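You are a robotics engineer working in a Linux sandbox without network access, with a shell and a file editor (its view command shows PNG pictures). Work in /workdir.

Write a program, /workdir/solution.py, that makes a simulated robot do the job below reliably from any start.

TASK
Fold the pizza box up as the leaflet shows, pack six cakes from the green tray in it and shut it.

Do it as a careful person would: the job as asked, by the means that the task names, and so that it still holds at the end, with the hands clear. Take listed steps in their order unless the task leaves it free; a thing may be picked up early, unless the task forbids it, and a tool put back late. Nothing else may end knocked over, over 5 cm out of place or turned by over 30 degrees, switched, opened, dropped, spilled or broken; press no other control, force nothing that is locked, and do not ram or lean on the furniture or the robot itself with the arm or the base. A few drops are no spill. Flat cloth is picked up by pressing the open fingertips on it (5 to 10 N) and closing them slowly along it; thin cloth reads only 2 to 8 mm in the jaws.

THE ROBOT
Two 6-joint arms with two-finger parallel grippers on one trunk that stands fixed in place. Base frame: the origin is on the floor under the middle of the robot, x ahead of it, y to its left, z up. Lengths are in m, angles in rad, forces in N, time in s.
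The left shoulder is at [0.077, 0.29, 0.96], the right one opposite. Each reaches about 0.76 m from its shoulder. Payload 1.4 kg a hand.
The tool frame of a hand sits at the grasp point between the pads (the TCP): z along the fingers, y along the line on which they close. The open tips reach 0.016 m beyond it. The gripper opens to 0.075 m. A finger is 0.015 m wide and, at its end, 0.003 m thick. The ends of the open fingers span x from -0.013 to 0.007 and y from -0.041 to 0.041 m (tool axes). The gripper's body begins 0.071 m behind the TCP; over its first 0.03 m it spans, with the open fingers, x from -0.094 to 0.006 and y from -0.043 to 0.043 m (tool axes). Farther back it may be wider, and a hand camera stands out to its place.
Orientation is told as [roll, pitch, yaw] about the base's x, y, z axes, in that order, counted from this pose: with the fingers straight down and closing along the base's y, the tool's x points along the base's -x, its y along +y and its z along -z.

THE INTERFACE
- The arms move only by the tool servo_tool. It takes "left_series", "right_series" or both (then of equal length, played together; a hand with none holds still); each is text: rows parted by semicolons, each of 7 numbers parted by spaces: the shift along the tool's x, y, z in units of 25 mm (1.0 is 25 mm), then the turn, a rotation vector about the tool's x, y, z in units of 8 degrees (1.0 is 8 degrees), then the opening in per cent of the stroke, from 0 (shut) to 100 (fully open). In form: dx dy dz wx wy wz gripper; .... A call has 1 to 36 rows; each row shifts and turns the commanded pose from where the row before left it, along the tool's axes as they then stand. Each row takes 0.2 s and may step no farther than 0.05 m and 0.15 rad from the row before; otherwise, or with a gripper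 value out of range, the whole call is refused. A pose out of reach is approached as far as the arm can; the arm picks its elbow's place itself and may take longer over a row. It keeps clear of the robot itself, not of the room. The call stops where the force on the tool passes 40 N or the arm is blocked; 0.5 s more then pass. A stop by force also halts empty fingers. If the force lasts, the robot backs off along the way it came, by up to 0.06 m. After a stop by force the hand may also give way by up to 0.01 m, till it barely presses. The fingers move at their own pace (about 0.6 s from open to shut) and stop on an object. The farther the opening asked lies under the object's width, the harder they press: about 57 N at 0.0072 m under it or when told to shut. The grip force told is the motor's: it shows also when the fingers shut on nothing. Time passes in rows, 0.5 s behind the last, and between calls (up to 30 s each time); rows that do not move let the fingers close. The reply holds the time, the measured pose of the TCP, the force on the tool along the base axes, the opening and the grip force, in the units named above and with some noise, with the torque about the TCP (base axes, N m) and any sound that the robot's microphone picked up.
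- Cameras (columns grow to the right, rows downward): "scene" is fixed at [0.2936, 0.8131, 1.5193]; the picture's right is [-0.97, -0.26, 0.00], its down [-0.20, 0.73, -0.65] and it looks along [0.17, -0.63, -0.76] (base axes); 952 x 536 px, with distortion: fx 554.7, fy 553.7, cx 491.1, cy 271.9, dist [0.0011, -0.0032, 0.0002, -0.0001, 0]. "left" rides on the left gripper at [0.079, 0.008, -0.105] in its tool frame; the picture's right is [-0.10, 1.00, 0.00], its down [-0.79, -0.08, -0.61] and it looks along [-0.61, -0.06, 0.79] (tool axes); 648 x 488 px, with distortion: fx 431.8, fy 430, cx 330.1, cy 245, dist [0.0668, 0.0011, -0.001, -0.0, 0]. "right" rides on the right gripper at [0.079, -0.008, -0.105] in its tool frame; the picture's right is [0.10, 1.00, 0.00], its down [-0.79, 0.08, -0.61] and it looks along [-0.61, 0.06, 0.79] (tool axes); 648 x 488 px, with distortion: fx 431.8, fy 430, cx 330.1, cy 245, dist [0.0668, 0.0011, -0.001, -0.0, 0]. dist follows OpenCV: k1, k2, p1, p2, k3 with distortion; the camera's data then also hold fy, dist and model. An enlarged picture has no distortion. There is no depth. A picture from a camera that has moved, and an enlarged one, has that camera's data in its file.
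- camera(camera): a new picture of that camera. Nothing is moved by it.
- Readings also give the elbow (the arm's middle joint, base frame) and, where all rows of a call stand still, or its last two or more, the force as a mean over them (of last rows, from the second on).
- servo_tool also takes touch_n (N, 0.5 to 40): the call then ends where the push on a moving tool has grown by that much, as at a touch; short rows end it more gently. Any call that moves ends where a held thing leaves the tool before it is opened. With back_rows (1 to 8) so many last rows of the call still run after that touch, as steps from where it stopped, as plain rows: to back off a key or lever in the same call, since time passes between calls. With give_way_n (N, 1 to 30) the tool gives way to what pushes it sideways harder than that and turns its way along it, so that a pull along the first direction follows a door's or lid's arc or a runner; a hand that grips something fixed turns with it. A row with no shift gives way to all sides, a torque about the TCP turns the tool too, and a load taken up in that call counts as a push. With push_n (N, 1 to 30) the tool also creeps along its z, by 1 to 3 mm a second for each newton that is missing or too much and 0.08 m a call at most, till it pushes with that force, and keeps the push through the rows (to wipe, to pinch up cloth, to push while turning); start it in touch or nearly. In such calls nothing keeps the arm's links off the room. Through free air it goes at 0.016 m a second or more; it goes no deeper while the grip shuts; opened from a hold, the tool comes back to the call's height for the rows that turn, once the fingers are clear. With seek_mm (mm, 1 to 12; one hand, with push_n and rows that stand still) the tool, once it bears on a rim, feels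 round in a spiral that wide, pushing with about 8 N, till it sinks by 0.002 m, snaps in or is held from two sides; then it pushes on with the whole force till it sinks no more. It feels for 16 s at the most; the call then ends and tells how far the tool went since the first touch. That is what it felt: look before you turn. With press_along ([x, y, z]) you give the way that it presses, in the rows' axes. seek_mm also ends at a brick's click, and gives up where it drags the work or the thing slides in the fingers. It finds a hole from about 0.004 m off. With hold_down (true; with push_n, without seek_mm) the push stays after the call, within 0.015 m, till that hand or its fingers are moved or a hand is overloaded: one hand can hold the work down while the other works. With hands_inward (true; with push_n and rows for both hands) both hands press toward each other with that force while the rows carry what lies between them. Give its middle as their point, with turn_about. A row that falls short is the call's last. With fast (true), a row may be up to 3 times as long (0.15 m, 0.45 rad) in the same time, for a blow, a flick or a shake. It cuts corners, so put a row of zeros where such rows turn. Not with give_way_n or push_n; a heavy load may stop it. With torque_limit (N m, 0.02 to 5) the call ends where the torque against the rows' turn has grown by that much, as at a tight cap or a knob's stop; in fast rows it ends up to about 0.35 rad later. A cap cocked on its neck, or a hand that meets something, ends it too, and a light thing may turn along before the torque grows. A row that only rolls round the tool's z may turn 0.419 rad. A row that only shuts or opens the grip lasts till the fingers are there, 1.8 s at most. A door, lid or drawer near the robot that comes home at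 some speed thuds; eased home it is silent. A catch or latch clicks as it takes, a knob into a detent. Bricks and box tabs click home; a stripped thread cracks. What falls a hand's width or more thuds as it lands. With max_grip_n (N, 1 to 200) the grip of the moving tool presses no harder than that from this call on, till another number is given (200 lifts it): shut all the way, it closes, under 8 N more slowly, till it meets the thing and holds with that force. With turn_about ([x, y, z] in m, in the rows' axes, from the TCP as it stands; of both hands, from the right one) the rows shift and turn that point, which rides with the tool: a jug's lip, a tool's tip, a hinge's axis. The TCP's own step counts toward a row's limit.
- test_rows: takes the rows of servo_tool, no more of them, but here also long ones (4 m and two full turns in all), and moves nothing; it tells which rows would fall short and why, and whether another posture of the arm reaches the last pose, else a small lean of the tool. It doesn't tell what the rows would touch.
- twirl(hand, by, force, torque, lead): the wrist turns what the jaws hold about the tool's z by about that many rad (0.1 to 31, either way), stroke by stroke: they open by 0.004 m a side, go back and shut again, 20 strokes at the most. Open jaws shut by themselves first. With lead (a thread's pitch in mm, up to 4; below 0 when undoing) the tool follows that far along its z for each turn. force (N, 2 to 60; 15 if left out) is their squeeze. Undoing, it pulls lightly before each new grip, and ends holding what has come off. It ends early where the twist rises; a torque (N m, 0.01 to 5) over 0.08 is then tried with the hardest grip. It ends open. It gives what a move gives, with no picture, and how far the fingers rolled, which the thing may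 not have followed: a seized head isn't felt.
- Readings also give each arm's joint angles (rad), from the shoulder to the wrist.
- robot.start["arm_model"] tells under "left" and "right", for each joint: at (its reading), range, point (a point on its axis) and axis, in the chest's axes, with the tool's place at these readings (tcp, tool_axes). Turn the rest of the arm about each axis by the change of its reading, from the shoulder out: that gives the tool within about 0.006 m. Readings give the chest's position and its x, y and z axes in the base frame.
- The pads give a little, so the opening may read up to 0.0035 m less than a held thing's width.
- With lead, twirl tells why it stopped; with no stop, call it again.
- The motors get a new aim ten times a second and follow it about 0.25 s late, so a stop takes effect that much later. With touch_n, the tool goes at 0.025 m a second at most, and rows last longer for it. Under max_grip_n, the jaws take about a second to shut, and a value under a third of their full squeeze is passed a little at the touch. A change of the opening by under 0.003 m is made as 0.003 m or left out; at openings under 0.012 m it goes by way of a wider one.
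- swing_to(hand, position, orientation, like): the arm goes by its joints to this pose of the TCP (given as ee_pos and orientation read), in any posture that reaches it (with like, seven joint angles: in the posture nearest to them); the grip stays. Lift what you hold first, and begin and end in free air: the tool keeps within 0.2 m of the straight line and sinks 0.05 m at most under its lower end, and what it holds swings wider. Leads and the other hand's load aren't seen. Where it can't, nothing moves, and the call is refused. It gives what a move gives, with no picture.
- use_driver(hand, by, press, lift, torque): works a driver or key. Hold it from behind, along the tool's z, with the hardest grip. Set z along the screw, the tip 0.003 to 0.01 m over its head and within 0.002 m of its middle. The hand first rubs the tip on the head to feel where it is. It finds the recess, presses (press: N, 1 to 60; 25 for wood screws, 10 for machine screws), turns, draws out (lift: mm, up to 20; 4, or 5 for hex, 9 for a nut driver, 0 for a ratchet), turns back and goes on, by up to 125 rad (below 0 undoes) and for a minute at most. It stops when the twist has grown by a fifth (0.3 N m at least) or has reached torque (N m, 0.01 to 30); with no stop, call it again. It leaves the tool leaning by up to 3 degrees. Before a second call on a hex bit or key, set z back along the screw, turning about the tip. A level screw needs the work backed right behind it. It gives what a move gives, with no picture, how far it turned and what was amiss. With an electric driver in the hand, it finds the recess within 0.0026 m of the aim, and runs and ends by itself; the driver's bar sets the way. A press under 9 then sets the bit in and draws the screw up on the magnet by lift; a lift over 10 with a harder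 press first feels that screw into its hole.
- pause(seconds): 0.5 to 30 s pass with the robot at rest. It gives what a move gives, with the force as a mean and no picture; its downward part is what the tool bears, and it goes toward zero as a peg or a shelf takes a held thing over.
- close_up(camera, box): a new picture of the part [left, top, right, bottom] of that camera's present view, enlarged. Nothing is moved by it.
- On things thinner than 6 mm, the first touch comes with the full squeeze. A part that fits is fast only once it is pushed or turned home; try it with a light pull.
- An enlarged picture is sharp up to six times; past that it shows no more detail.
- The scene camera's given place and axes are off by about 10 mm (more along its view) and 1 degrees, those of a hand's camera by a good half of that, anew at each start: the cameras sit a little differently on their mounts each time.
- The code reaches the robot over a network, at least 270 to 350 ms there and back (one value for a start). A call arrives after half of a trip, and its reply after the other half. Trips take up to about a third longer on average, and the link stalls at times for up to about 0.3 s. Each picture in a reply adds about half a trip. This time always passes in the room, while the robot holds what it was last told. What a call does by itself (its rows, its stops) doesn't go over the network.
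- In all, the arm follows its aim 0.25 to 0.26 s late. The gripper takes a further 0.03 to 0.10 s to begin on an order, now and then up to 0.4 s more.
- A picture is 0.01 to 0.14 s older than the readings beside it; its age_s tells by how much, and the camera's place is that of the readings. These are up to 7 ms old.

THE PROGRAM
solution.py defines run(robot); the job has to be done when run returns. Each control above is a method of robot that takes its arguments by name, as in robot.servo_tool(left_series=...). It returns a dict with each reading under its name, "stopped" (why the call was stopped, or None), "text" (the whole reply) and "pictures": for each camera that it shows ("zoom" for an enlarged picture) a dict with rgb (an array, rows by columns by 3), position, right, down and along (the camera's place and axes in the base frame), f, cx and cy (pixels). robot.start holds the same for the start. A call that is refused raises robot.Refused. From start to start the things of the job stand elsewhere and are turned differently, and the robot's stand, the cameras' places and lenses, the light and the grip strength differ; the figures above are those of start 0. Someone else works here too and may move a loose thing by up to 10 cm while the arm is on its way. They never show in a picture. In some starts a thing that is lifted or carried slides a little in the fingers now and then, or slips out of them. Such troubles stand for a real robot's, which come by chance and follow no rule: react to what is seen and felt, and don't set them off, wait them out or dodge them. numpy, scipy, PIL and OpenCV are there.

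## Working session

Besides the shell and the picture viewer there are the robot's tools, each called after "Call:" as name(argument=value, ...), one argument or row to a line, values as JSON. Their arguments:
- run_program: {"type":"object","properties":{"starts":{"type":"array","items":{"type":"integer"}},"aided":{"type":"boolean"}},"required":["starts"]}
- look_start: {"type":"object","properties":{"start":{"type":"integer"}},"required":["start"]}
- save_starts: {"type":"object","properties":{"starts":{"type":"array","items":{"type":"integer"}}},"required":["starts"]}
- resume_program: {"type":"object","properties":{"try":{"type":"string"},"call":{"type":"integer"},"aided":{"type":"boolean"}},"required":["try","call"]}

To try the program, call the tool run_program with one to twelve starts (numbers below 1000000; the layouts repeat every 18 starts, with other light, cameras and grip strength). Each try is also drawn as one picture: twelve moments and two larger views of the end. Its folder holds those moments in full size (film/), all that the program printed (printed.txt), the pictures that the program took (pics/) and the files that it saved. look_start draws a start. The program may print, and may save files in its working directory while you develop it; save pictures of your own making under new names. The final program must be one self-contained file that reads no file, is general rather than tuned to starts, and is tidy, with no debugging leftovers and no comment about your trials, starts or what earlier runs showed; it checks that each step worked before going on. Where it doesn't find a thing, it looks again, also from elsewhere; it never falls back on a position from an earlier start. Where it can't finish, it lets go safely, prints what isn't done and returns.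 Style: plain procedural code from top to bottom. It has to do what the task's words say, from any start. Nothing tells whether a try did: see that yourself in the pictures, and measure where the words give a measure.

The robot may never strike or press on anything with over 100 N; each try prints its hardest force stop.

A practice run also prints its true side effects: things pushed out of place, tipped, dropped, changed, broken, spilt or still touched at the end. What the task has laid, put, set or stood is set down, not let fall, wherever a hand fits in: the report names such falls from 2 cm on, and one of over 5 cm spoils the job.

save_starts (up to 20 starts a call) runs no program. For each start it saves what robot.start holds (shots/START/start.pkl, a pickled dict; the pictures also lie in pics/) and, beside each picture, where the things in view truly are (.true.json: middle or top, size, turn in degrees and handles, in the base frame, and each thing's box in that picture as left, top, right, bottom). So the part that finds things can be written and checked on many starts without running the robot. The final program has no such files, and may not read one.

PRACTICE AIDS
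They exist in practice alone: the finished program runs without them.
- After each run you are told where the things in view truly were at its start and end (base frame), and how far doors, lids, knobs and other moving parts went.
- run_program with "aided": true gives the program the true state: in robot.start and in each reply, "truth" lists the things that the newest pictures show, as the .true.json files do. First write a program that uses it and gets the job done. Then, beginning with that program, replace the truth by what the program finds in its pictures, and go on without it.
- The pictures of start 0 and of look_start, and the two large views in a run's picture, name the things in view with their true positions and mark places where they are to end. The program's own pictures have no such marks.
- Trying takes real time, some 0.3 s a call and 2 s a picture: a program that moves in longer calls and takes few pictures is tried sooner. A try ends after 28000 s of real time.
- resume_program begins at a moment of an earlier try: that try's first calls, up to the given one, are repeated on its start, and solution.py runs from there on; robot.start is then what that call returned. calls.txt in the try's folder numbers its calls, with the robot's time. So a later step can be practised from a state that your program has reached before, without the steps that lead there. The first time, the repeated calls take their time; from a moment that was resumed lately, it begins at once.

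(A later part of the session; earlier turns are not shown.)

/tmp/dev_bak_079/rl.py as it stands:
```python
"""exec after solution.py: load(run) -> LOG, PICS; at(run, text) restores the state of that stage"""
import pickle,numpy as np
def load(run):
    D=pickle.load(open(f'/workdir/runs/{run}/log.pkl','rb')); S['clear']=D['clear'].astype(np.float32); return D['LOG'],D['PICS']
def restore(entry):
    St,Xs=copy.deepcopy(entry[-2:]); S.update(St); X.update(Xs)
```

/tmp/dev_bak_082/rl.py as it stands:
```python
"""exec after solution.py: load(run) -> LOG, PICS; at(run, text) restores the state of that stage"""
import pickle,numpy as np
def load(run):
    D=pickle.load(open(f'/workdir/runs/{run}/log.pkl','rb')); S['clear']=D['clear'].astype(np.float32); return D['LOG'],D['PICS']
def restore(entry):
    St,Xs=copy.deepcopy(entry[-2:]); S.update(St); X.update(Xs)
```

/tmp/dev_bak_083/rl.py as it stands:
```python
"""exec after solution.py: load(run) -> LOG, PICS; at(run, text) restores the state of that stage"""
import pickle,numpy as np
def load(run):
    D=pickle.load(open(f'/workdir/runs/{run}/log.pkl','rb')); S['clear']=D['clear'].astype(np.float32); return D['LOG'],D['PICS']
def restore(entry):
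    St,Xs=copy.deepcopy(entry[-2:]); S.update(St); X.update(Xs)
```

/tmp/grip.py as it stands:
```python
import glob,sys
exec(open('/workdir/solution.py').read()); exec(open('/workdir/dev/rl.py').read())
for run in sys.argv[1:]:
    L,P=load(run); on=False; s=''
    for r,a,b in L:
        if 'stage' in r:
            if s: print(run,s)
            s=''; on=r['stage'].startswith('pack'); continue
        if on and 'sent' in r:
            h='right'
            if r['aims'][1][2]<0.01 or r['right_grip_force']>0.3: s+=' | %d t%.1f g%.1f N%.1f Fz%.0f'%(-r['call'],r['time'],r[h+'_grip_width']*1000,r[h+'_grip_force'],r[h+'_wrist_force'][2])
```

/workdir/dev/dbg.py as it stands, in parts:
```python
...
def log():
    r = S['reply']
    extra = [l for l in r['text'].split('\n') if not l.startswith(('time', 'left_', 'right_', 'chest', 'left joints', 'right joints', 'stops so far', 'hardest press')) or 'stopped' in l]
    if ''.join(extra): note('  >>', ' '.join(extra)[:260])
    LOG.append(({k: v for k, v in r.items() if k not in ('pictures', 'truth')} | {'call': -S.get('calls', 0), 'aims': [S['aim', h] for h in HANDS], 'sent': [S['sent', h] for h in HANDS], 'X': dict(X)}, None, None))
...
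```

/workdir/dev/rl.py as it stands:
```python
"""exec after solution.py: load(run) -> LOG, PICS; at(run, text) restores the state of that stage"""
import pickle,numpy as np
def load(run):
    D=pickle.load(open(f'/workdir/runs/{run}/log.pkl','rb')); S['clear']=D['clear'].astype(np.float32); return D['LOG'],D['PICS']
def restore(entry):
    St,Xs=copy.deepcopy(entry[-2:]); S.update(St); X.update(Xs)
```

```bash
cd /workdir; grep -n -i -E "left the tool" runs/086_start76/dbg.txt | tail; python3 - <<'E'
import pickle
D=pickle.load(open('/workdir/runs/086_start76/log.pkl','rb'))
on=False;n=0
for r,a,b in D['LOG']:
    if 'stage' in r: on='cakes' in r['stage']; continue
    if on and r['aims'][1][2]<0.045 and n<4:
        print(r['text']); print('-----'); n+=1
E
python3 /tmp/grip.py 082_start49 082_start36 082_start40 082_start41| cut -c1-200
```

```text
215:  >> stopped in row 5 (right hand): the held thing left the tool; the commanded pose is now the measured one
223:  >> stopped in row 4 (right hand): the held thing left the tool; the commanded pose is now the measured one
231:  >> stopped in row 5 (right hand): the held thing left the tool; the commanded pose is now the measured one
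239:  >> stopped in row 5 (right hand): the held thing left the tool; the commanded pose is now the measured one
247:  >> stopped in row 4 (right hand): the held thing left the tool; the commanded pose is now the measured one
255:  >> stopped in row 5 (right hand): the held thing left the tool; the commanded pose is now the measured one
270:  >> stopped in row 4 (right hand): the held thing left the tool; the commanded pose is now the measured one
time: 1543.6
left_ee_pos: [0.2803, 0.1735, 1.1315]
left_orientation: [0.033, -0.475, -0.533]
left_wrist_force: [-0.1, 1.1, -0.1]
left_mean force: [0.33, 0.39, -0.68]
left_wrist_torque: [0.02, 0.06, -0.03]
left_grip_width: 0.075
left_grip_force: 0.0
left_joint angles: [0.545, -0.164, 0.0, 1.363, 1.468, 1.609, 0.012]
left_elbow: [0.0399, 0.312, 1.2201]
right_ee_pos: [0.4688, -0.0885, 0.7592]
right_orientation: [0.024, -0.581, 0.465]
right_wrist_force: [0.4, -0.1, 0.7]
right_mean force: [-0.12, 0.38, 0.93]
right_wrist_torque: [0.01, 0.02, -0.04]
right_grip_width: 0.0384
right_grip_force: 3.9
right_joint angles: [0.469, 0.689, 0.0, 1.915, -0.044, 1.548, 0.003]
right_elbow: [0.2281, -0.2149, 1.1641]
right joints allow a turn about the tool's z of: [2.094, -2.094]
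chest position: [0.0001, 0.0, 0.96]
chest axes: [[1.0, 0.0, 0.0], [0.0, 1.0, 0.0], [0.0, 0.0, 1.0]]
stopped in row 5 (right hand): the held thing left the tool; the commanded pose is now the measured one
-----
time: 1545.4
left_ee_pos: [0.2804, 0.1737, 1.1312]
left_orientation: [0.033, -0.473, -0.53]
left_wrist_force: [-0.8, -0.3, 0.4]
left_wrist_torque: [0.0, 0.05, -0.03]
left_grip_width: 0.075
left_grip_force: 0.1
left_joint angles: [0.543, -0.164, 0.0, 1.363, 1.468, 1.609, 0.01]
left_elbow: [0.0399, 0.312, 1.2201]
right_ee_pos: [0.4677, -0.0869, 0.7594]
right_orientation: [0.024, -0.583, 0.47]
right_wrist_force: [0.7, -0.3, -1.9]
right_wrist_torque: [-0.01, -0.06, -0.03]
right_grip_width: 0.0405
right_grip_force: 2.8
right_joint angles: [0.473, 0.688, 0.0, 1.916, -0.045, 1.548, 0.002]
right_elbow: [0.2271, -0.2152, 1.1641]
right joints allow a turn about the tool's z of: [2.094, -2.094]
chest position: [0.0001, 0.0, 0.96]
chest axes: [[1.0, 0.0, 0.0], [0.0, 1.0, 0.0], [0.0, 0.0, 1.0]]
-----
time: 1547.0
left_ee_pos: [0.2804, 0.1737, 1.1312]
left_orientation: [0.033, -0.473, -0.53]
left_wrist_force: [0.4, 0.0, 0.4]
left_mean force: [0.02, 0.12, -0.12]
left_wrist_torque: [-0.02, 0.0, 0.01]
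left_grip_width: 0.075
left_grip_force: 0.0
left_joint angles: [0.543, -0.164, 0.0, 1.363, 1.468, 1.609, 0.01]
left_elbow: [0.0399, 0.312, 1.2201]
right_ee_pos: [0.4676, -0.087, 0.7594]
right_orientation: [0.024, -0.581, 0.471]
right_wrist_force: [1.6, 1.0, -0.7]
right_mean force: [1.3, 0.93, -1.0]
right_wrist_torque: [0.01, -0.06, -0.04]
right_grip_width: 0.0405
right_grip_force: 1.8
right_joint angles: [0.473, 0.688, 0.0, 1.916, -0.044, 1.548, 0.002]
right_elbow: [0.2271, -0.2152, 1.1641]
right joints allow a turn about the tool's z of: [2.094, -2.094]
chest position: [0.0001, 0.0, 0.96]
chest axes: [[1.0, 0.0, 0.0], [0.0, 1.0, 0.0], [0.0, 0.0, 1.0]]
-----
time: 1548.4
left_ee_pos: [0.2804, 0.1737, 1.1312]
left_orientation: [0.033, -0.473, -0.53]
left_wrist_force: [0.1, -0.5, 0.2]
left_wrist_torque: [0.02, -0.01, -0.05]
left_grip_width: 0.075
left_grip_force: 0.0
left_joint angles: [0.543, -0.164, 0.0, 1.363, 1.468, 1.609, 0.01]
left_elbow: [0.0399, 0.312, 1.2201]
right_ee_pos: [0.469, -0.0864, 0.8304]
right_orientation: [0.022, -0.576, 0.473]
right_wrist_force: [0.1, 0.3, -1.7]
right_wrist_torque: [0.02, -0.03, -0.01]
right_grip_width: 0.0405
right_grip_force: 2.4
right_joint angles: [0.473, 0.525, 0.0, 1.838, 0.201, 1.548, 0.0]
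right_elbow: [0.196, -0.2298, 1.1878]
right joints allow a turn about the tool's z of: [2.094, -2.094]
chest position: [0.0001, 0.0, 0.96]
chest axes: [[1.0, 0.0, 0.0], [0.0, 1.0, 0.0], [0.0, 0.0, 1.0]]
-----
082_start49  | 499 t1513.9 g42.9 N2.7 Fz1 | 500 t1517.8 g39.2 N3.3 Fz1 | 501 t1521.7 g39.2 N3.6 Fz-1 | 502 t1523.5 g39.2 N3.0 Fz1 | 503 t1525.7 g39.2 N3.0 Fz2
082_start49  | 511 t1542.6 g41.3 N4.8 Fz2 | 512 t1546.4 g31.6 N7.6 Fz-0 | 513 t1548.2 g31.6 N7.2 Fz0 | 514 t1550.5 g31.6 N6.5 Fz4
082_start49  | 522 t1567.3 g41.3 N5.9 Fz0 | 523 t1571.3 g36.7 N6.2 Fz-1 | 524 t1573.2 g37.0 N5.5 Fz0 | 525 t1575.4 g37.0 N6.7 Fz2
082_start49  | 533 t1592.0 g41.3 N5.4 Fz1 | 534 t1596.1 g37.5 N5.6 Fz0 | 535 t1597.9 g37.5 N5.2 Fz-0 | 536 t1600.1 g37.5 N4.6 Fz0
082_start49  | 556 t1644.7 g38.6 N6.8 Fz2 | 557 t1649.2 g38.1 N4.0 Fz-1 | 558 t1651.0 g38.1 N4.1 Fz1 | 559 t1653.2 g38.1 N4.1 Fz0
082_start49  | 567 t1669.1 g41.3 N11.7 Fz0 | 568 t1673.5 g38.3 N4.2 Fz0 | 569 t1675.4 g38.3 N4.0 Fz1 | 570 t1677.6 g38.3 N4.2 Fz-0
082_start36  | 518 t1579.4 g40.0 N8.1 Fz1 | 519 t1583.3 g39.1 N2.8 Fz2 | 520 t1586.3 g39.1 N3.4 Fz-1 | 521 t1588.2 g39.1 N3.0 Fz1 | 522 t1590.4 g39.1 N3.3 Fz2
082_start36  | 530 t1607.0 g41.6 N1.5 Fz1 | 531 t1610.2 g38.2 N4.2 Fz-1 | 532 t1612.1 g38.2 N3.9 Fz1 | 533 t1614.3 g38.2 N3.6 Fz4
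082_start36  | 541 t1629.8 g38.9 N5.7 Fz1 | 542 t1633.2 g38.5 N4.0 Fz-0 | 543 t1635.1 g38.5 N3.8 Fz0 | 544 t1637.3 g38.5 N4.6 Fz3
082_start36  | 552 t1653.8 g39.1 N4.7 Fz1 | 553 t1657.0 g38.8 N3.6 Fz-0 | 554 t1658.8 g38.8 N4.2 Fz-0 | 555 t1661.0 g38.8 N3.8 Fz2
082_start36  | 563 t1675.2 g41.4 N1.7 Fz1 | 564 t1678.8 g38.1 N4.1 Fz-1 | 565 t1680.6 g38.1 N3.6 Fz1 | 566 t1682.8 g38.1 N4.6 Fz2
082_start36  | 574 t1697.0 g41.7 N1.7 Fz1 | 575 t1700.7 g38.4 N3.8 Fz0 | 576 t1702.5 g38.4 N3.2 Fz0 | 577 t1704.7 g38.4 N3.9 Fz3
082_start40  | 511 t1561.0 g41.6 N9.5 Fz1 | 512 t1564.8 g39.4 N3.5 Fz2 | 513 t1567.8 g39.0 N3.5 Fz-0 | 514 t1569.7 g39.0 N3.2 Fz0 | 515 t1571.9 g39.0 N3.3 Fz3
082_start40  | 523 t1590.2 g0.0 N5.4 Fz1
082_start40  | 531 t1605.7 g41.6 N1.5 Fz1 | 532 t1609.4 g38.4 N4.4 Fz-1 | 533 t1611.2 g38.4 N4.3 Fz1 | 534 t1613.4 g38.1 N3.7 Fz3
082_start40  | 542 t1628.0 g41.0 N11.1 Fz4 | 543 t1631.2 g39.4 N2.7 Fz0 | 544 t1633.0 g39.4 N3.8 Fz0 | 545 t1635.3 g39.4 N2.9 Fz2
082_start40  | 553 t1650.3 g39.4 N7.0 Fz0 | 554 t1653.5 g38.7 N3.4 Fz-1 | 555 t1655.3 g38.7 N3.1 Fz0 | 556 t1657.6 g38.7 N3.2 Fz2
082_start40  | 564 t1672.2 g40.3 N8.7 Fz0 | 565 t1675.3 g38.4 N4.3 Fz-0 | 566 t1677.1 g38.1 N4.6 Fz-0 | 567 t1679.3 g38.1 N4.3 Fz3
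082_start40  | 575 t1693.7 g39.4 N7.3 Fz2 | 576 t1697.2 g38.7 N3.6 Fz-2 | 577 t1699.0 g38.7 N3.2 Fz0 | 578 t1701.2 g38.7 N4.0 Fz3
082_start41  | 466 t1457.4 g40.7 N11.9 Fz1 | 467 t1461.0 g38.9 N3.1 Fz-0 | 468 t1462.9 g38.9 N3.3 Fz1 | 469 t1465.1 g38.9 N3.0 Fz3
082_start41  | 477 t1483.9 g0.0 N8.6 Fz0
082_start41  | 490 t1510.0 g41.8 N1.0 Fz2 | 491 t1514.2 g38.2 N3.6 Fz-1 | 492 t1516.1 g38.5 N4.1 Fz0 | 493 t1518.3 g38.5 N4.2 Fz3
082_start41  | 501 t1533.7 g40.3 N7.5 Fz2 | 502 t1537.6 g39.6 N2.8 Fz1 | 503 t1539.5 g39.6 N3.1 Fz0 | 504 t1541.7 g39.6 N3.1 Fz2
082_start41  | 512 t1558.0 g40.0 N6.4 Fz1 | 513 t1562.0 g39.2 N3.0 Fz-0 | 514 t1563.9 g39.2 N3.4 Fz0 | 515 t1566.2 g39.2 N3.3 Fz2
082_start41  | 523 t1581.0 g42.1 N1.9 Fz1 | 524 t1585.5 g38.9 N4.1 Fz-0 | 525 t1587.3 g38.9 N3.7 Fz1 | 526 t1589.5 g38.9 N4.0 Fz3
082_start41  | 534 t1604.5 g39.2 N5.2 Fz2 | 535 t1608.9 g38.9 N3.5 Fz-1 | 536 t1610.7 g38.9 N3.1 Fz0 | 537 t1613.0 g38.9 N4.1 Fz3
```

```bash
cd /workdir; cat > /tmp/grip.py <<'E'
import glob,sys,pickle,re
for run in sys.argv[1:]:
    L=pickle.load(open(f'/workdir/runs/{run}/log.pkl','rb'))['LOG']; on=False; s=''; last=None
    for r,a,b in L:
        if 'stage' in r:
            if s: print(run[-3:],s)
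            s=''; on='cakes' in r['stage']; continue
        if on and 'sent' in r:
            for i,h in enumerate(('left','right')):
              if 0.03<r['aims'][i][2]<0.045:
                m=re.search(r'row (\d+)',r['stopped'] or '')
                if not s: s='%s from %.1f F%s'%(h[0],last[h+'_grip_width']*1000,[round(x) for x in last[h+'_wrist_force']])
                s+=' |%s +%.1f %.1f/%.1f'%('L'+m[1] if m else '',r['time']-last['time'],r[h+'_grip_width']*1000,r[h+'_grip_force'])
            last=r
E
python3 /tmp/grip.py 086_start76 086_start73 086_start72 086_start78 086_start80 086_start88 | cut -c1-150
```

```text
t76 r from 65.9 F[0, 1, 1] |L5 +3.1 38.4/3.9 | +1.8 40.5/2.8 | +1.6 40.5/1.8 | +1.4 40.5/2.4 | +2.4 40.5/2.4 | +1.9 40.5/2.0 | +2.2 40.5/2.4
t76 r from 65.7 F[0, -1, 1] |L4 +3.1 40.1/0.1 | +1.2 40.3/0.7 | +1.8 40.3/1.0 | +1.4 40.3/1.6 | +2.8 40.3/0.5 | +1.8 40.3/1.0 | +2.2 40.3/0.9
t76 r from 66.4 F[0, 1, 1] |L5 +3.1 40.3/0.0 | +1.2 40.5/1.0 | +1.6 40.5/1.2 | +1.5 40.5/0.3 | +2.6 40.5/0.9 | +1.8 40.5/0.9 | +2.2 40.5/1.1
t76 r from 65.5 F[0, 0, 1] |L5 +2.9 38.0/4.9 | +1.7 40.7/1.9 | +1.6 40.7/2.1 | +1.4 40.7/2.3 | +2.5 40.7/1.7 | +1.8 40.7/2.1 | +2.2 40.7/2.0
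t76 r from 65.7 F[1, 0, 0] |L4 +2.8 40.3/0.0 | +1.3 40.5/0.8 | +1.8 40.5/1.3 | +1.4 40.5/0.8 | +2.6 40.5/0.7 | +1.9 40.5/1.0 | +2.3 40.5/1.0
t76 r from 66.6 F[0, 0, 1] |L5 +3.0 40.5/0.2 | +1.3 40.5/1.0 | +1.6 40.5/0.5
t76 r from 65.5 F[1, -1, 1] | +3.8 40.7/0.5
t76 r from 65.7 F[1, -1, 1] |L4 +2.7 37.2/8.4 | +1.2 40.7/0.7 | +1.8 40.7/0.8 | +1.4 40.7/0.4 | +2.9 40.7/1.0 | +1.8 40.7/0.7 | +2.2 40.7/1.2
t73 r from 65.9 F[1, 1, 0] |L4 +3.0 34.6/6.0 | +1.3 40.3/0.5 | +1.8 40.3/0.3
t73 r from 66.6 F[0, 0, 1] |L6 +3.1 34.6/5.7 | +1.2 40.3/0.4 | +1.5 40.3/0.1
t73 r from 66.6 F[0, 0, 0] |L4 +3.6 40.6/1.0 | +1.2 40.6/0.3 | +1.9 40.6/0.2
t73 r from 65.6 F[1, 0, 1] |L5 +3.0 38.4/3.8 | +1.8 41.0/0.5 | +1.8 41.0/1.4 | +1.4 41.0/0.5 | +3.5 41.0/0.9 | +1.9 41.0/0.9 | +2.7 40.6/0.4
t73 r from 65.9 F[0, 1, 0] | +3.9 41.6/0.1
t73 r from 65.6 F[1, 0, 0] | +3.9 40.3/0.9 | +1.5 40.3/0.7 | +3.3 40.3/0.8 | +1.8 40.3/0.8 | +2.3 40.3/0.8
t73 r from 66.2 F[0, 1, 1] |L4 +2.8 38.1/3.0 | +1.7 40.6/1.5 | +1.9 40.6/1.3 | +1.6 40.6/1.4 | +3.2 40.6/0.7 | +1.9 40.3/0.6 | +2.4 40.3/1.1
t73 r from 66.6 F[0, 0, 0] | +3.8 39.0/1.0 | +1.5 39.0/0.9 | +2.4 39.0/1.6 | +1.9 39.0/1.0 | +2.3 39.0/1.4
t73 r from 65.9 F[0, 0, 1] |L4 +2.9 38.4/4.5 | +1.8 33.6/13.2 | +1.9 41.0/1.0 | +1.4 41.0/0.8 | +3.2 41.0/1.3 | +1.8 41.0/0.9 | +2.6 36.8/28.2
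t73 r from 65.9 F[-1, 0, 0] |L5 +3.0 38.4/3.7 | +1.8 41.0/2.2 | +1.7 41.0/1.3 | +1.5 41.0/1.8 | +5.6 41.0/1.9 | +1.9 41.0/1.8 | +3.0 40.3/0.0
t72 r from 66.0 F[0, 0, 1] |L4 +2.8 38.2/3.6 | +1.8 40.8/1.5 | +1.8 40.8/1.8 | +1.4 40.8/1.8 | +3.9 40.8/2.2 | +2.4 40.8/2.1 | +1.8 40.8/1.8 | +2.3 40
t72 r from 65.8 F[0, 0, 1] |L5 +2.9 38.2/4.7 | +1.7 40.8/2.2 | +1.6 40.8/1.7 | +1.4 40.8/1.9 | +2.7 40.8/1.7 | +2.0 40.8/2.0 | +2.3 40.8/1.9
t72 r from 66.0 F[0, -1, 1] |L5 +3.0 38.2/3.5 | +1.7 40.8/3.0 | +1.7 40.8/1.8 | +1.4 40.8/2.4 | +3.0 40.8/2.7 | +1.9 40.8/2.3 | +2.2 40.8/2.1
t72 r from 65.8 F[1, 1, 0] |L5 +2.7 39.1/3.9 | +1.2 39.1/3.0 | +1.7 39.1/3.1 | +1.3 39.1/3.5 | +2.0 39.1/3.5 | +1.9 39.1/3.8 | +2.2 39.1/3.9
t72 r from 66.0 F[1, 0, 0] |L5 +2.9 38.4/3.6 | +1.8 40.6/1.7 | +1.7 40.6/1.6 | +1.4 40.6/1.7 | +3.0 40.6/1.8 | +1.8 40.6/2.2 | +2.2 40.6/1.8
t72 r from 65.5 F[0, 1, 1] |L4 +2.9 37.9/3.9 | +1.8 38.9/3.9 | +1.8 38.9/3.2 | +1.4 38.6/3.1 | +3.3 38.6/4.0 | +1.8 38.6/3.6 | +2.2 38.6/3.6
t78 r from 66.0 F[-1, 0, 1] |L4 +2.9 38.2/3.8 | +1.7 40.5/3.0 | +1.8 40.5/2.0 | +1.4 40.5/2.5 | +3.8 40.5/2.2 | +3.0 40.5/2.1 | +1.8 40.5/2.1 | +2.2 4
t78 r from 66.5 F[0, 1, 1] |L4 +2.9 38.5/3.7 | +1.7 34.5/18.1 | +1.8 40.3/0.7
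t78 r from 66.3 F[0, 0, 1] | +3.8 38.7/1.4 | +1.4 38.7/1.3 | +3.0 38.7/1.6 | +1.8 38.7/1.5 | +2.7 41.5/0.0
t78 r from 65.5 F[0, 0, 1] |L4 +2.7 40.0/1.9 | +1.2 40.0/3.5 | +1.8 40.0/2.4 | +1.4 40.0/2.4 | +3.0 40.0/2.7 | +1.8 40.0/2.6 | +2.2 40.3/3.1
t78 r from 66.3 F[-1, 0, 0] |L5 +2.8 40.5/2.4 | +1.2 40.5/2.8 | +1.6 40.5/2.7 | +1.4 40.5/2.2 | +3.2 40.5/3.0 | +1.8 40.5/2.3 | +2.2 40.5/2.4
t78 r from 66.3 F[0, 0, 2] |L4 +2.7 39.3/2.9 | +1.2 39.5/2.8 | +1.8 39.5/3.2 | +1.4 39.5/3.1 | +3.2 39.5/2.9 | +1.8 39.5/2.9 | +2.2 39.3/2.9
t78 r from 66.5 F[1, 1, 2] |L4 +2.9 38.5/3.7 | +2.2 40.5/0.0 | +1.8 40.5/0.7
t78 r from 65.5 F[1, 0, 1] |L4 +2.7 36.7/7.6 | +1.2 40.3/0.7 | +1.8 40.3/0.6
t78 r from 66.3 F[1, 0, 1] | +4.4 40.8/0.3
t80 l from 66.0 F[0, -1, 1] |L5 +3.0 38.2/4.1 | +1.9 40.0/0.4 | +1.6 40.2/0.7
t80 l from 66.2 F[1, 0, 1] |L4 +2.9 39.3/3.0 | +1.3 39.3/3.6 | +1.8 39.3/3.3 | +1.5 39.3/3.7 | +2.7 39.3/3.3 | +1.8 39.3/3.7 | +2.3 39.3/3.4
t80 l from 66.2 F[0, 1, 1] |L4 +2.9 39.1/3.1 | +1.3 39.3/3.2 | +1.8 39.3/3.9 | +1.5 39.3/3.3 | +2.9 39.3/2.6 | +1.8 39.3/3.1 | +2.3 39.3/3.2
t80 r from 66.0 F[-1, 0, 0] |L4 +2.9 39.9/5.6 | +1.8 40.2/0.5 | +1.8 40.2/1.3 | +1.5 40.2/1.4 | +4.6 40.2/0.7 | +2.9 40.2/1.2 | +1.8 40.2/1.1 | +2.3 4
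t80 r from 66.2 F[0, 0, 1] |L4 +3.0 38.4/3.6 | +1.7 41.0/1.7 | +1.9 41.0/1.4 | +1.4 41.0/1.5 | +2.9 41.0/1.7 | +1.8 41.0/1.7 | +2.8 40.4/0.0
t80 r from 65.5 F[0, 1, 1] | +4.1 39.0/1.5 | +1.5 39.0/1.5 | +4.0 39.0/1.1 | +1.9 39.0/1.3 | +2.2 39.0/1.2
t80 r from 66.0 F[1, 0, 1] |L3 +2.8 39.8/2.2 | +1.2 39.8/2.6 | +2.1 39.9/2.8 | +1.5 39.9/2.7 | +3.1 39.8/2.5 | +1.9 39.9/2.5 | +2.2 39.9/2.2
t88 r from 65.9 F[0, 0, 0] |L4 +2.9 39.2/3.1 | +1.2 39.2/3.3 | +1.9 39.2/3.4 | +1.5 39.2/3.8 | +3.9 39.2/3.5 | +2.5 39.2/3.7 | +1.9 39.2/4.3 | +2.3 39
t88 r from 66.2 F[0, 0, 0] |L5 +3.3 39.8/3.4 | +1.2 40.2/1.0 | +1.7 40.2/1.4 | +1.5 40.2/0.8 | +2.5 40.2/0.7 | +1.8 40.2/0.7 | +2.3 40.2/0.8
t88 r from 66.2 F[0, 1, 1] |L4 +2.7 39.2/3.2 | +1.3 39.2/3.8 | +1.8 39.2/3.6 | +1.5 39.2/3.2 | +3.1 39.2/3.2 | +1.8 39.2/3.1 | +2.3 39.2/3.0
t88 r from 66.2 F[0, 0, 1] |L4 +2.9 38.5/4.4 | +1.8 40.5/2.2 | +1.9 40.5/1.9 | +1.4 40.5/2.3 | +2.7 40.5/3.1 | +1.8 40.5/2.3 | +2.3 40.5/2.3
t88 r from 66.5 F[-1, -1, 1] |L4 +2.9 38.6/3.2 | +1.8 40.6/2.3 | +1.8 40.6/2.0 | +1.5 40.6/1.7 | +3.0 40.6/2.1 | +1.9 40.6/1.9 | +2.2 40.5/2.1
t88 r from 65.7 F[0, 0, 0] |L5 +2.9 38.1/3.4 | +1.8 40.7/1.2 | +1.7 40.6/0.2
t88 r from 65.7 F[0, 0, -1] | +3.9 40.7/1.0 | +1.4 40.7/0.8 | +3.1 40.7/0.7 | +1.9 40.7/0.3 | +2.2 40.7/0.3
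```

```bash
cd /workdir; sed -n '/=== the lid is not raised try 0/,$p' runs/086_start83/dbg.txt | cut -c1-220 | head -70; echo; sed -n '/=== the far side is not folded try 0/,$p' runs/086_start86/dbg.txt | cut -c1-200 | sed -n '8,100p'
```

```text
=== the lid is not raised try 0 t=1130 call 390 real 1119 cpu 98
plan 0.37 left [-0.045, -1.0, -24.0, 1.0] room25/77 m0.66 | hold [-20  20] lean31 m0.34 apart69 card13 F-15
  look 0.88 [119, 127] err [-1.2 -0.7 -0.6] [ 0.2  0.4 -0.1] [1.1 0.1 0.7]
table [207   3] F[-1  9] t=1152 box 407,162,2/0 
edge [195  -1] F[7 0] t=1154 
carried [ 93 175] F[1 0] t=1160 LF=3 BW=5 FBE=79
freed [211  30] F[0 1] t=1162 LF=1 BW=0 L=13
swept [-67 172] F[1 0] t=1168 BW=10 L=102
grasped 2.3 [-17 136] F[0 1] t=1173 L=94 BW=4
  >> stopped in row 13 (right hand): the force on the tool passed its limit at 40 N (the readings are from after the stop); the commanded pose is now the measured one
TROUBLE stopped in row 13 (right hand): the force on the tool passed its limit at 40 N (the readings are from after the stop); the commanded pose is now the measured one
locate ('back wall', 'lid') [1.29]
  seen [398. 136.  10.] err [ 0.6 -1.9 -0.7] BW 10/16 L 54/48
=== the lid is not raised try 1 t=1199 call 416 real 1192 cpu 106
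AGAIN the lid is not raised
plan 0.37 left [-0.015, -1.0, -12.0, 1.0] room30/115 m0.27 | hold [-20  20] lean40 m0.33 apart71 card6 F-17
  look 0.83 [24, 140] err [ 0.1 -2.7 -1. ] [-0.4  1.  -0.4] [ 1.  -0.3 -0.2]
table [208   2] F[0 9] t=1224 box 398,136,11/0 IW=98 WT=82 BW=16
edge [186   0] F[3 2] t=1227 
carried [ 83 171] F[ 1 -2] t=1232 BW=20 L=70
freed [213  30] F[0 1] t=1235 BW=17
swept [-68 173] F[1 0] t=1241 box 398,137,11/0 BW=23 L=101
grasped 0.0 [-17 137] F[0 0] t=1246 box 397,137,11/0 L=88 BW=20
lid t=1250 BW=23 L=99 FBE=80 | [-10  33 181] d[  5 -14   6] r[-3 -1  0] F[-1  2 -1] g0 | [-26  20  -2] d[-7 -1 -5] r[-1  1  0] F[ 0 -4 20] g0
locate ('back wall', 'lid') [1.29]
  seen [396. 140.  10.] err [ 0.2  0.6 -0.5] BW 11/12 L 54/51
=== the lid is not raised try 2 t=1281 call 444 real 1287 cpu 114
AGAIN the lid is not raised
plan 0.37 left [-0.015, -1.0, -12.0, 1.0] room28/95 m0.28 | hold [-45  20] lean40 m0.45 apart67 card8 F-18
  look 0.88 [24, 144] err [ 0.2  0.1 -0.5] [-0.   0.9 -0.2] [1.3 0.4 0.5]
table [208   3] F[0 9] t=1306 box 397,138,11/0 BW=12 FBE=79
edge [184  -1] F[4 2] t=1308 L=51
carried [ 82 171] F[ 1 -1] t=1314 BW=19 L=70
freed [211  30] F[1 2] t=1317 BW=14 L=52
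swept [-70 173] F[ 2 -1] t=1323 BW=22 L=102
grasped 0.0 [-18 139] F[0 1] t=1328 box 397,139,11/0 L=88 BW=18
lid t=1332 box 396,139,11/0 BW=23 L=99 | [-10  32 183] d[  5 -14   7] r[-3 -1  0] F[-1  3  0] g0 | [-53  21  -1] d[-8  0 -4] r[0 2 0] F[ 0 -3 21] g0
locate ('back wall', 'lid') [1.27]
  seen [395. 142.  11.] err [ 0.1  0.6 -0.2] BW 11/12 L 54/52
=== the lid is not raised try 3 t=1363 call 472 real 1387 cpu 123
AGAIN the lid is not raised
plan 0.37 left [-0.015, -1.0, -12.0, 1.0] room25/114 m0.28 | hold [-20  20] lean40 m0.31 apart71 card6 F-17
  look 0.90 [25, 149] err [-0.7 -0.1 -0.3] [ 0.   0.7 -0.2] [1.5 0.6 0.8]
table [207   2] F[-1 10] t=1390 box 396,140,11/0 BW=12
edge [182   0] F[3 2] t=1392 
carried [ 81 171] F[1 0] t=1397 BW=19 L=70
freed [210  30] F[-2  1] t=1400 BW=13
swept [-70 173] F[1 0] t=1406 BW=21 L=102
grasped 0.0 [-19 138] F[0 0] t=1411 box 396,141,11/0 L=88 BW=19
lid t=1416 BW=23 L=99 FBE=80 | [-10  31 183] d[  5 -16   7] r[-3 -1  0] F[-2  3 -1] g0 | [-28  21  -1] d[-8  0 -4] r[0 2 0] F[ 1 -3 20] g0
locate ('back wall', 'lid') [1.29]
  seen [394. 143.  11.] err [-0.7  0.3 -0.2] BW 10/12 L 55/53
TROUBLE final Traceback (most recent call last):
  File "solution.py", line 2092, in run
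    step()
    ~~~~^^
  File "solution.py", line 2056, in fold_up_lid
    achieve('the lid is not raised', lambda: angle_of('back wall') > 15 and angle_of('lid') > 30, raise_lid, lambda: inspect(*LID))
    ~~~~~~~^^^^^^^^^^^^^^^^^^^^^^^^^^^^^^^^^^^^^^^^^^^^^^^^^^^^^^^^^^^^^^^^^^^^^^^^^^^^^^^^^^^^^^^^^^^^^^^^^^^^^^^^^^^^^^^^^^^^^^^^
  File "solution.py", line 1989, in achieve
    raise Trouble(failure)
<run_path>.Trouble: the lid is not raised


=== the far side is not folded try 1 t=222 call 89 real 236 cpu 28
AGAIN the far side is not folded
plan 0.40 right [-0.045, -1.0, -30.0, -1.0] room29/137 m0.40 | hold [119 -10] lean15 m0.29 apart56 card17 F-18
  look 0.81 [99, 127] err [ 0.6 -0.9  0. ] [-0.7  1.5 -0.5] [ 2.5 -1.9 -1.5]
table [267   0] F[-1  8] t=248 box 395,222,9/0 FS=-0 NS=9 FW=1 BW=0
edge [253   0] F[7 5] t=250 
carried [209 129] F[6 0] t=256 box 407,223,9/29 FS=28 NS=23 BW=8
broken r245
locate ('far side',) [1.09]
  seen [392. 227.   9.] err [ 1.7 -0.2  0.2] FS 7/8
=== the near side is not folded try 0 t=277 call 108 real 277 cpu 33
plan 0.41 right [-0.045, -1.0, -24.0] room27/161 m0.33 | hold [ 55 -10] lean30 m0.68 apart58 card15 F-18
  look 0.85 [79, 135] err [0.4 0.1 0.2] [ 0.2  1.2 -1.3] [ 2.4 -2.  -1.4]
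table [64  0] F[-1  8] t=303 box 395,221,9/0 NS=12 FS=8 BW=0
edge [49  0] F[9 3] t=305 
half [24 34] F[6 2] t=309 NS=62
reached 158 F15 [-34  14] F[ 6 13] t=344 NFE=-76 NS=160
off [16 38] F[-4 -1] t=347 NFE=-43 NS=96
locate ('near side', 'near front ear', 'near back ear') [1.08]
  seen [391. 227.   9.] err [ 0.3 -0.6  0.3] NS 100/96 NFE -42/-43 NBE -45/-43
=== the far side is not folded try 0 t=363 call 129 real 348 cpu 40
plan 0.38 left [-0.015, 1.0, -12.0] room130/60 m0.26 | hold [-55 -60] lean28 m0.38 apart52 card10 F-13
  look 0.89 [81, 160] err [-0.  -1.   0.4] [-1.6 -0.4 -0.5] [1.2 1.4 0.6]
table [58 -2] F[-2  6] t=389 NBE=-43
edge [49  0] F[8 2] t=391 
half [23 39] F[7 2] t=395 box 394,222,9/0 FS=63
reached 157 F15 [-41  18] F[6 9] t=431 box 393,222,10/0 FS=159 FFE=-73 FBE=-73
off [13 45] F[-4  0] t=434 FS=95 FFE=-41 FBE=-41
locate ('far side', 'far front ear', 'far back ear') [1.22]
  seen [388. 229.  10.] err [-1.7 -0.5  0.2] FS 91/95 FFE -41/-41 FBE -42/-41
=== bring [403. 196. -11.] 0.078 -> 0.024 try 0 t=452 call 149 real 435 cpu 47
plan 0.85 left [0.0] room41/115 m0.78 | hold [ -40 -110] lean0 m0.22 apart231 card21 F-18
  look 0.92 [94, 125] err [-0.8 -1.1  0.1] [-0.9 -1.1  0.5] [0.7 1.8 0.7]
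dragged to [403. 196. -11.] t=479 box 407,189,-8/0  | [ 55 211   4] d[-11  -1   1] r[1 2 0] F[-4  1  6] g0 | [ -74 -131    2] d[ 0 -5 -1] r[ 0  0 -1] F[5 1 7] g0
dragged to [403. 196. -11.] t=481 box 406,189,-8/0  | [ 56 210   4] d[-10  -1   1] r[0 4 0] F[-7  1  8] g0 | [ -75 -130    2] d[-1 -5 -1] r[-1  0 -1] F[ 1 -2  5] g0
dragged to [403. 196. -11.] t=482 box 407,189,-10/0  | [ 64 209   4] d[-2 -2  1] r[0 5 0] F[-6  0  6] g0 | [ -76 -129    2] d[-3 -3 -1] r[-1  0 -1] F[ 0 -3  4] g0
locate () [1.1]
  seen [402. 197.  -9.] err [-0.6  1.1  1.1] 
=== the near front ear is not folded try 0 t=499 call 168 real 478 cpu 51
plan 0.42 left ['near front ear', 15.0, 140.0, 84.0] room22/154 m0.61 | hold [  70 -170] lean21 m0.43 apart54 card18 F-18
  look 0.78 [79, 176] err [-1.4 -0.2  1.1] [0.7 0.6 0. ] [-0.1  1.3  1.3]
grip t=520 box 405,189,-9/1 NFE=-27 NS=98 | [-111 -110   30] d[ 1 -2  1] r[0 0 0] F[-2  0  0] g2
peak t=530 NFE=139 NS=84 FW=-2 | [-80 -55  32] d[ 3 -3  3] r[ 0 -1  0] F[ 1 -1 -1] g2 | [  67 -170   -2] d[-3 -1 -5] r[0 1 0] F[ 2  1 20] g0
locate ('near side', 'near front ear') [1.14]
  seen [400. 196.  -9.] err [-0.1  0.7  0.4] NS 94/90 NFE 83/83
=== the far front ear is not folded try 0 t=570 call 193 real 538 cpu 56
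SHIFT 0.18 [400. 196.  -9.] [370. 196. -14.]
plan 0.85 left [0.0] room143/90 m0.49 | hold [ -40 -110] lean0 m0.39 apart219 card18 F-18
  look 0.88 [141, 139] err [0.1 0.1 0.4] [-0.9 -0.5  0. ] [1.  1.1 0.2]
dragged to [370. 196. -14.] t=622 box 382,189,-13/0 NFE=83 FW=0 NS=90 | [-51 248   4] d[0 0 1] r[ 0  0 -1] F[ 3 -1  6] g0 | [ -80 -111    3] d[ 6 -1  0] r[ 0 -1 -1] F[5 1 6] g0
locate () [1.07]
  seen [375. 195. -12.] err [-1.9 -0.3  0.9] 
plan 0.34 left ['far front ear', 30.0, 140.0, 84.0] room200/21 m0.05 | hold [ -30 -170] lean21 m1.17 apart74 card15 F-18
  look 0.81 [128, 120] err [-1.6  0.2  1.1] [-2.7  0.5 -0.9] [ 1.5 -0.6  0.4]
  >> left hand out of reach, approached as far as the arm can: row 1 (row 1: joint 6 at its end (1 is at the shoulder); short by 0.025 m and 0.035 rad)
  >> left hand out of reach, approached as far as the arm can: row 1 (row 1: joint 6 at its end (1 is at the shoulder); short by 0.009 m and 0.07 rad)
  >> left hand out of reach, approached as far as the arm can: row 1 (row 1: joint 6 at its end (1 is at the shoulder); short by 0.008 m and 0.07 rad)
grip t=666 box 383,189,-13/4 FFE=-15 FW=4 FS=86 BW=-2 | [ 115 -114   38] d[0 0 0] r[0 0 0] F[-2  2 10] g2
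  >> left hand out of reach, approached as far as the arm can: row 1 (row 1: joint 6 at its end (1 is at the shoulder); short by 0.008 m and 0.052 rad)
  >> the left forearm leant on something, up to 20 N
peak t=675 box 454,173,-28/0 FFE=94 FW=0 FS=93 BW=-1 | [124 -88  38] d[ 47 -42   7] r[ -6 -14  11] F[ 6 -8  9] g9 | [ -13 -160    1] d[17 11 -2] r[ 3 -4  0] F[ 3  1 15] g0
locate ('far side', 'far front ear') [-1.34 -1.    1.09]
  seen [425. 187. -19.] err [ 0.2 -0.7  0.6] FS 91/94 FFE 97/94
=== the front wall is not folded try 0 t=715 call 238 real 706 cpu 93
plan 0.42 left ['near', 0.055, -1.0, -15.0] room127/121 m0.30 | hold [  0 -99] lean21 m0.32 apart65 card13 F-18
  look 0.80 [62, 255] err [-0.1 -0.4  0.1] [-0.8 -0.3 -0. ] [ 1.1  0.5 -0.6]
grip t=740 box 429,181,-20/0 NBE=2 NS=92 | [-99  56  33] d[0 1 1] r[0 0 0] F[-1  0  3] g2
tipped t=744 box 425,163,-21/41 FW=41 NBE=-1 NFE=88 | [-97   4 117] d[3 1 5] r[ 1  0 -1] F[-1  3 -3] g2
locate ('front wall',) [1.]
  seen [427. 188. -20.] err [0.1 0.6 0.8] FW 9/8 NBE -45/-10
=== the front wall is not folded try 0 t=764 call 256 real 764 cpu 99
plan 0.41 right [0.0, -1.0, 18.0] room74/91 m0.21 | hold [-40  25] lean33 m0.92 apart54 card13 F-18
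  look 0.81 [128, 77] err [-0.6 -0.7  0.5] [-1.2  0.2 -0.6] [ 2.3  0.4 -0.1]
table [119  -1] F[-1  5] t=794 box 432,181,-21/0 FW=2 NBE=-10 NFE=83
edge [106   0] F[7 3] t=796 FW=3
half [76 67] F[8 2] t=800 IW=8 WT=8 NS=89 FW=36 NFE=84
reached 92 F2 [-5 97] F[6 1] t=804 WT=7 FW=88 NFE=89
off [91 67] F[-1  0] t=807 IW=1 WT=1 FW=43 NFE=84
locate ('front wall',) [0.91]
  seen [425. 186. -20.] err [-2.  -1.5  0.8] FW 45/43 NS 94/88 NBE -45/-10
=== bring [390. 157.  -6.] 0.213 -> 0.001 try 0 t=822 call 276 real 810 cpu 105
  look 0.80 [183] err [-1.8 -0.5  0.7] [ 0.  -0.9  0.1]
taken ('near side', -0.045, -1, -20) t=842 box 429,183,-20/0 NFE=86 | [-102  -46   24] d[-1 -1 -3] r[0 0 0] F[0 0 3] g2
moved to [390. 157.  -6.] t=845 box 399,149,-6/0  | [-98 -49  24] d[ 3 -4 -2] r[0 0 0] F[0 1 7] g2
locate () [0.85]
  seen [394. 153.  -6.] err [ 0.  -2.1  0.5] NBE -45/-10
=== the front wall is not rolled over try 0 t=860 call 291 real 835 cpu 108
plan 0.48 right [-0.045, 1.0, 18.0] room29/55 m0.31 | hold [-50  40] lean33 m0.90 apart73 card13 F-18
  look 0.83 [207, 211] err [-0.6 -1.9  0.7] [-1.1 -1.1 -0.6] [0.4 1.3 0.3]
roll 30 [37 91] F[5 0] t=881 WT=3 NFE=88 FW=69
roll 30 [-2 98] F[ 1 -1] t=883 IW=3 NFE=90 FW=90
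roll 30 [-16  95] F[6 1] t=885 IW=12 WT=14
roll 30 [-31  85] F[6 3] t=886 WT=36
```

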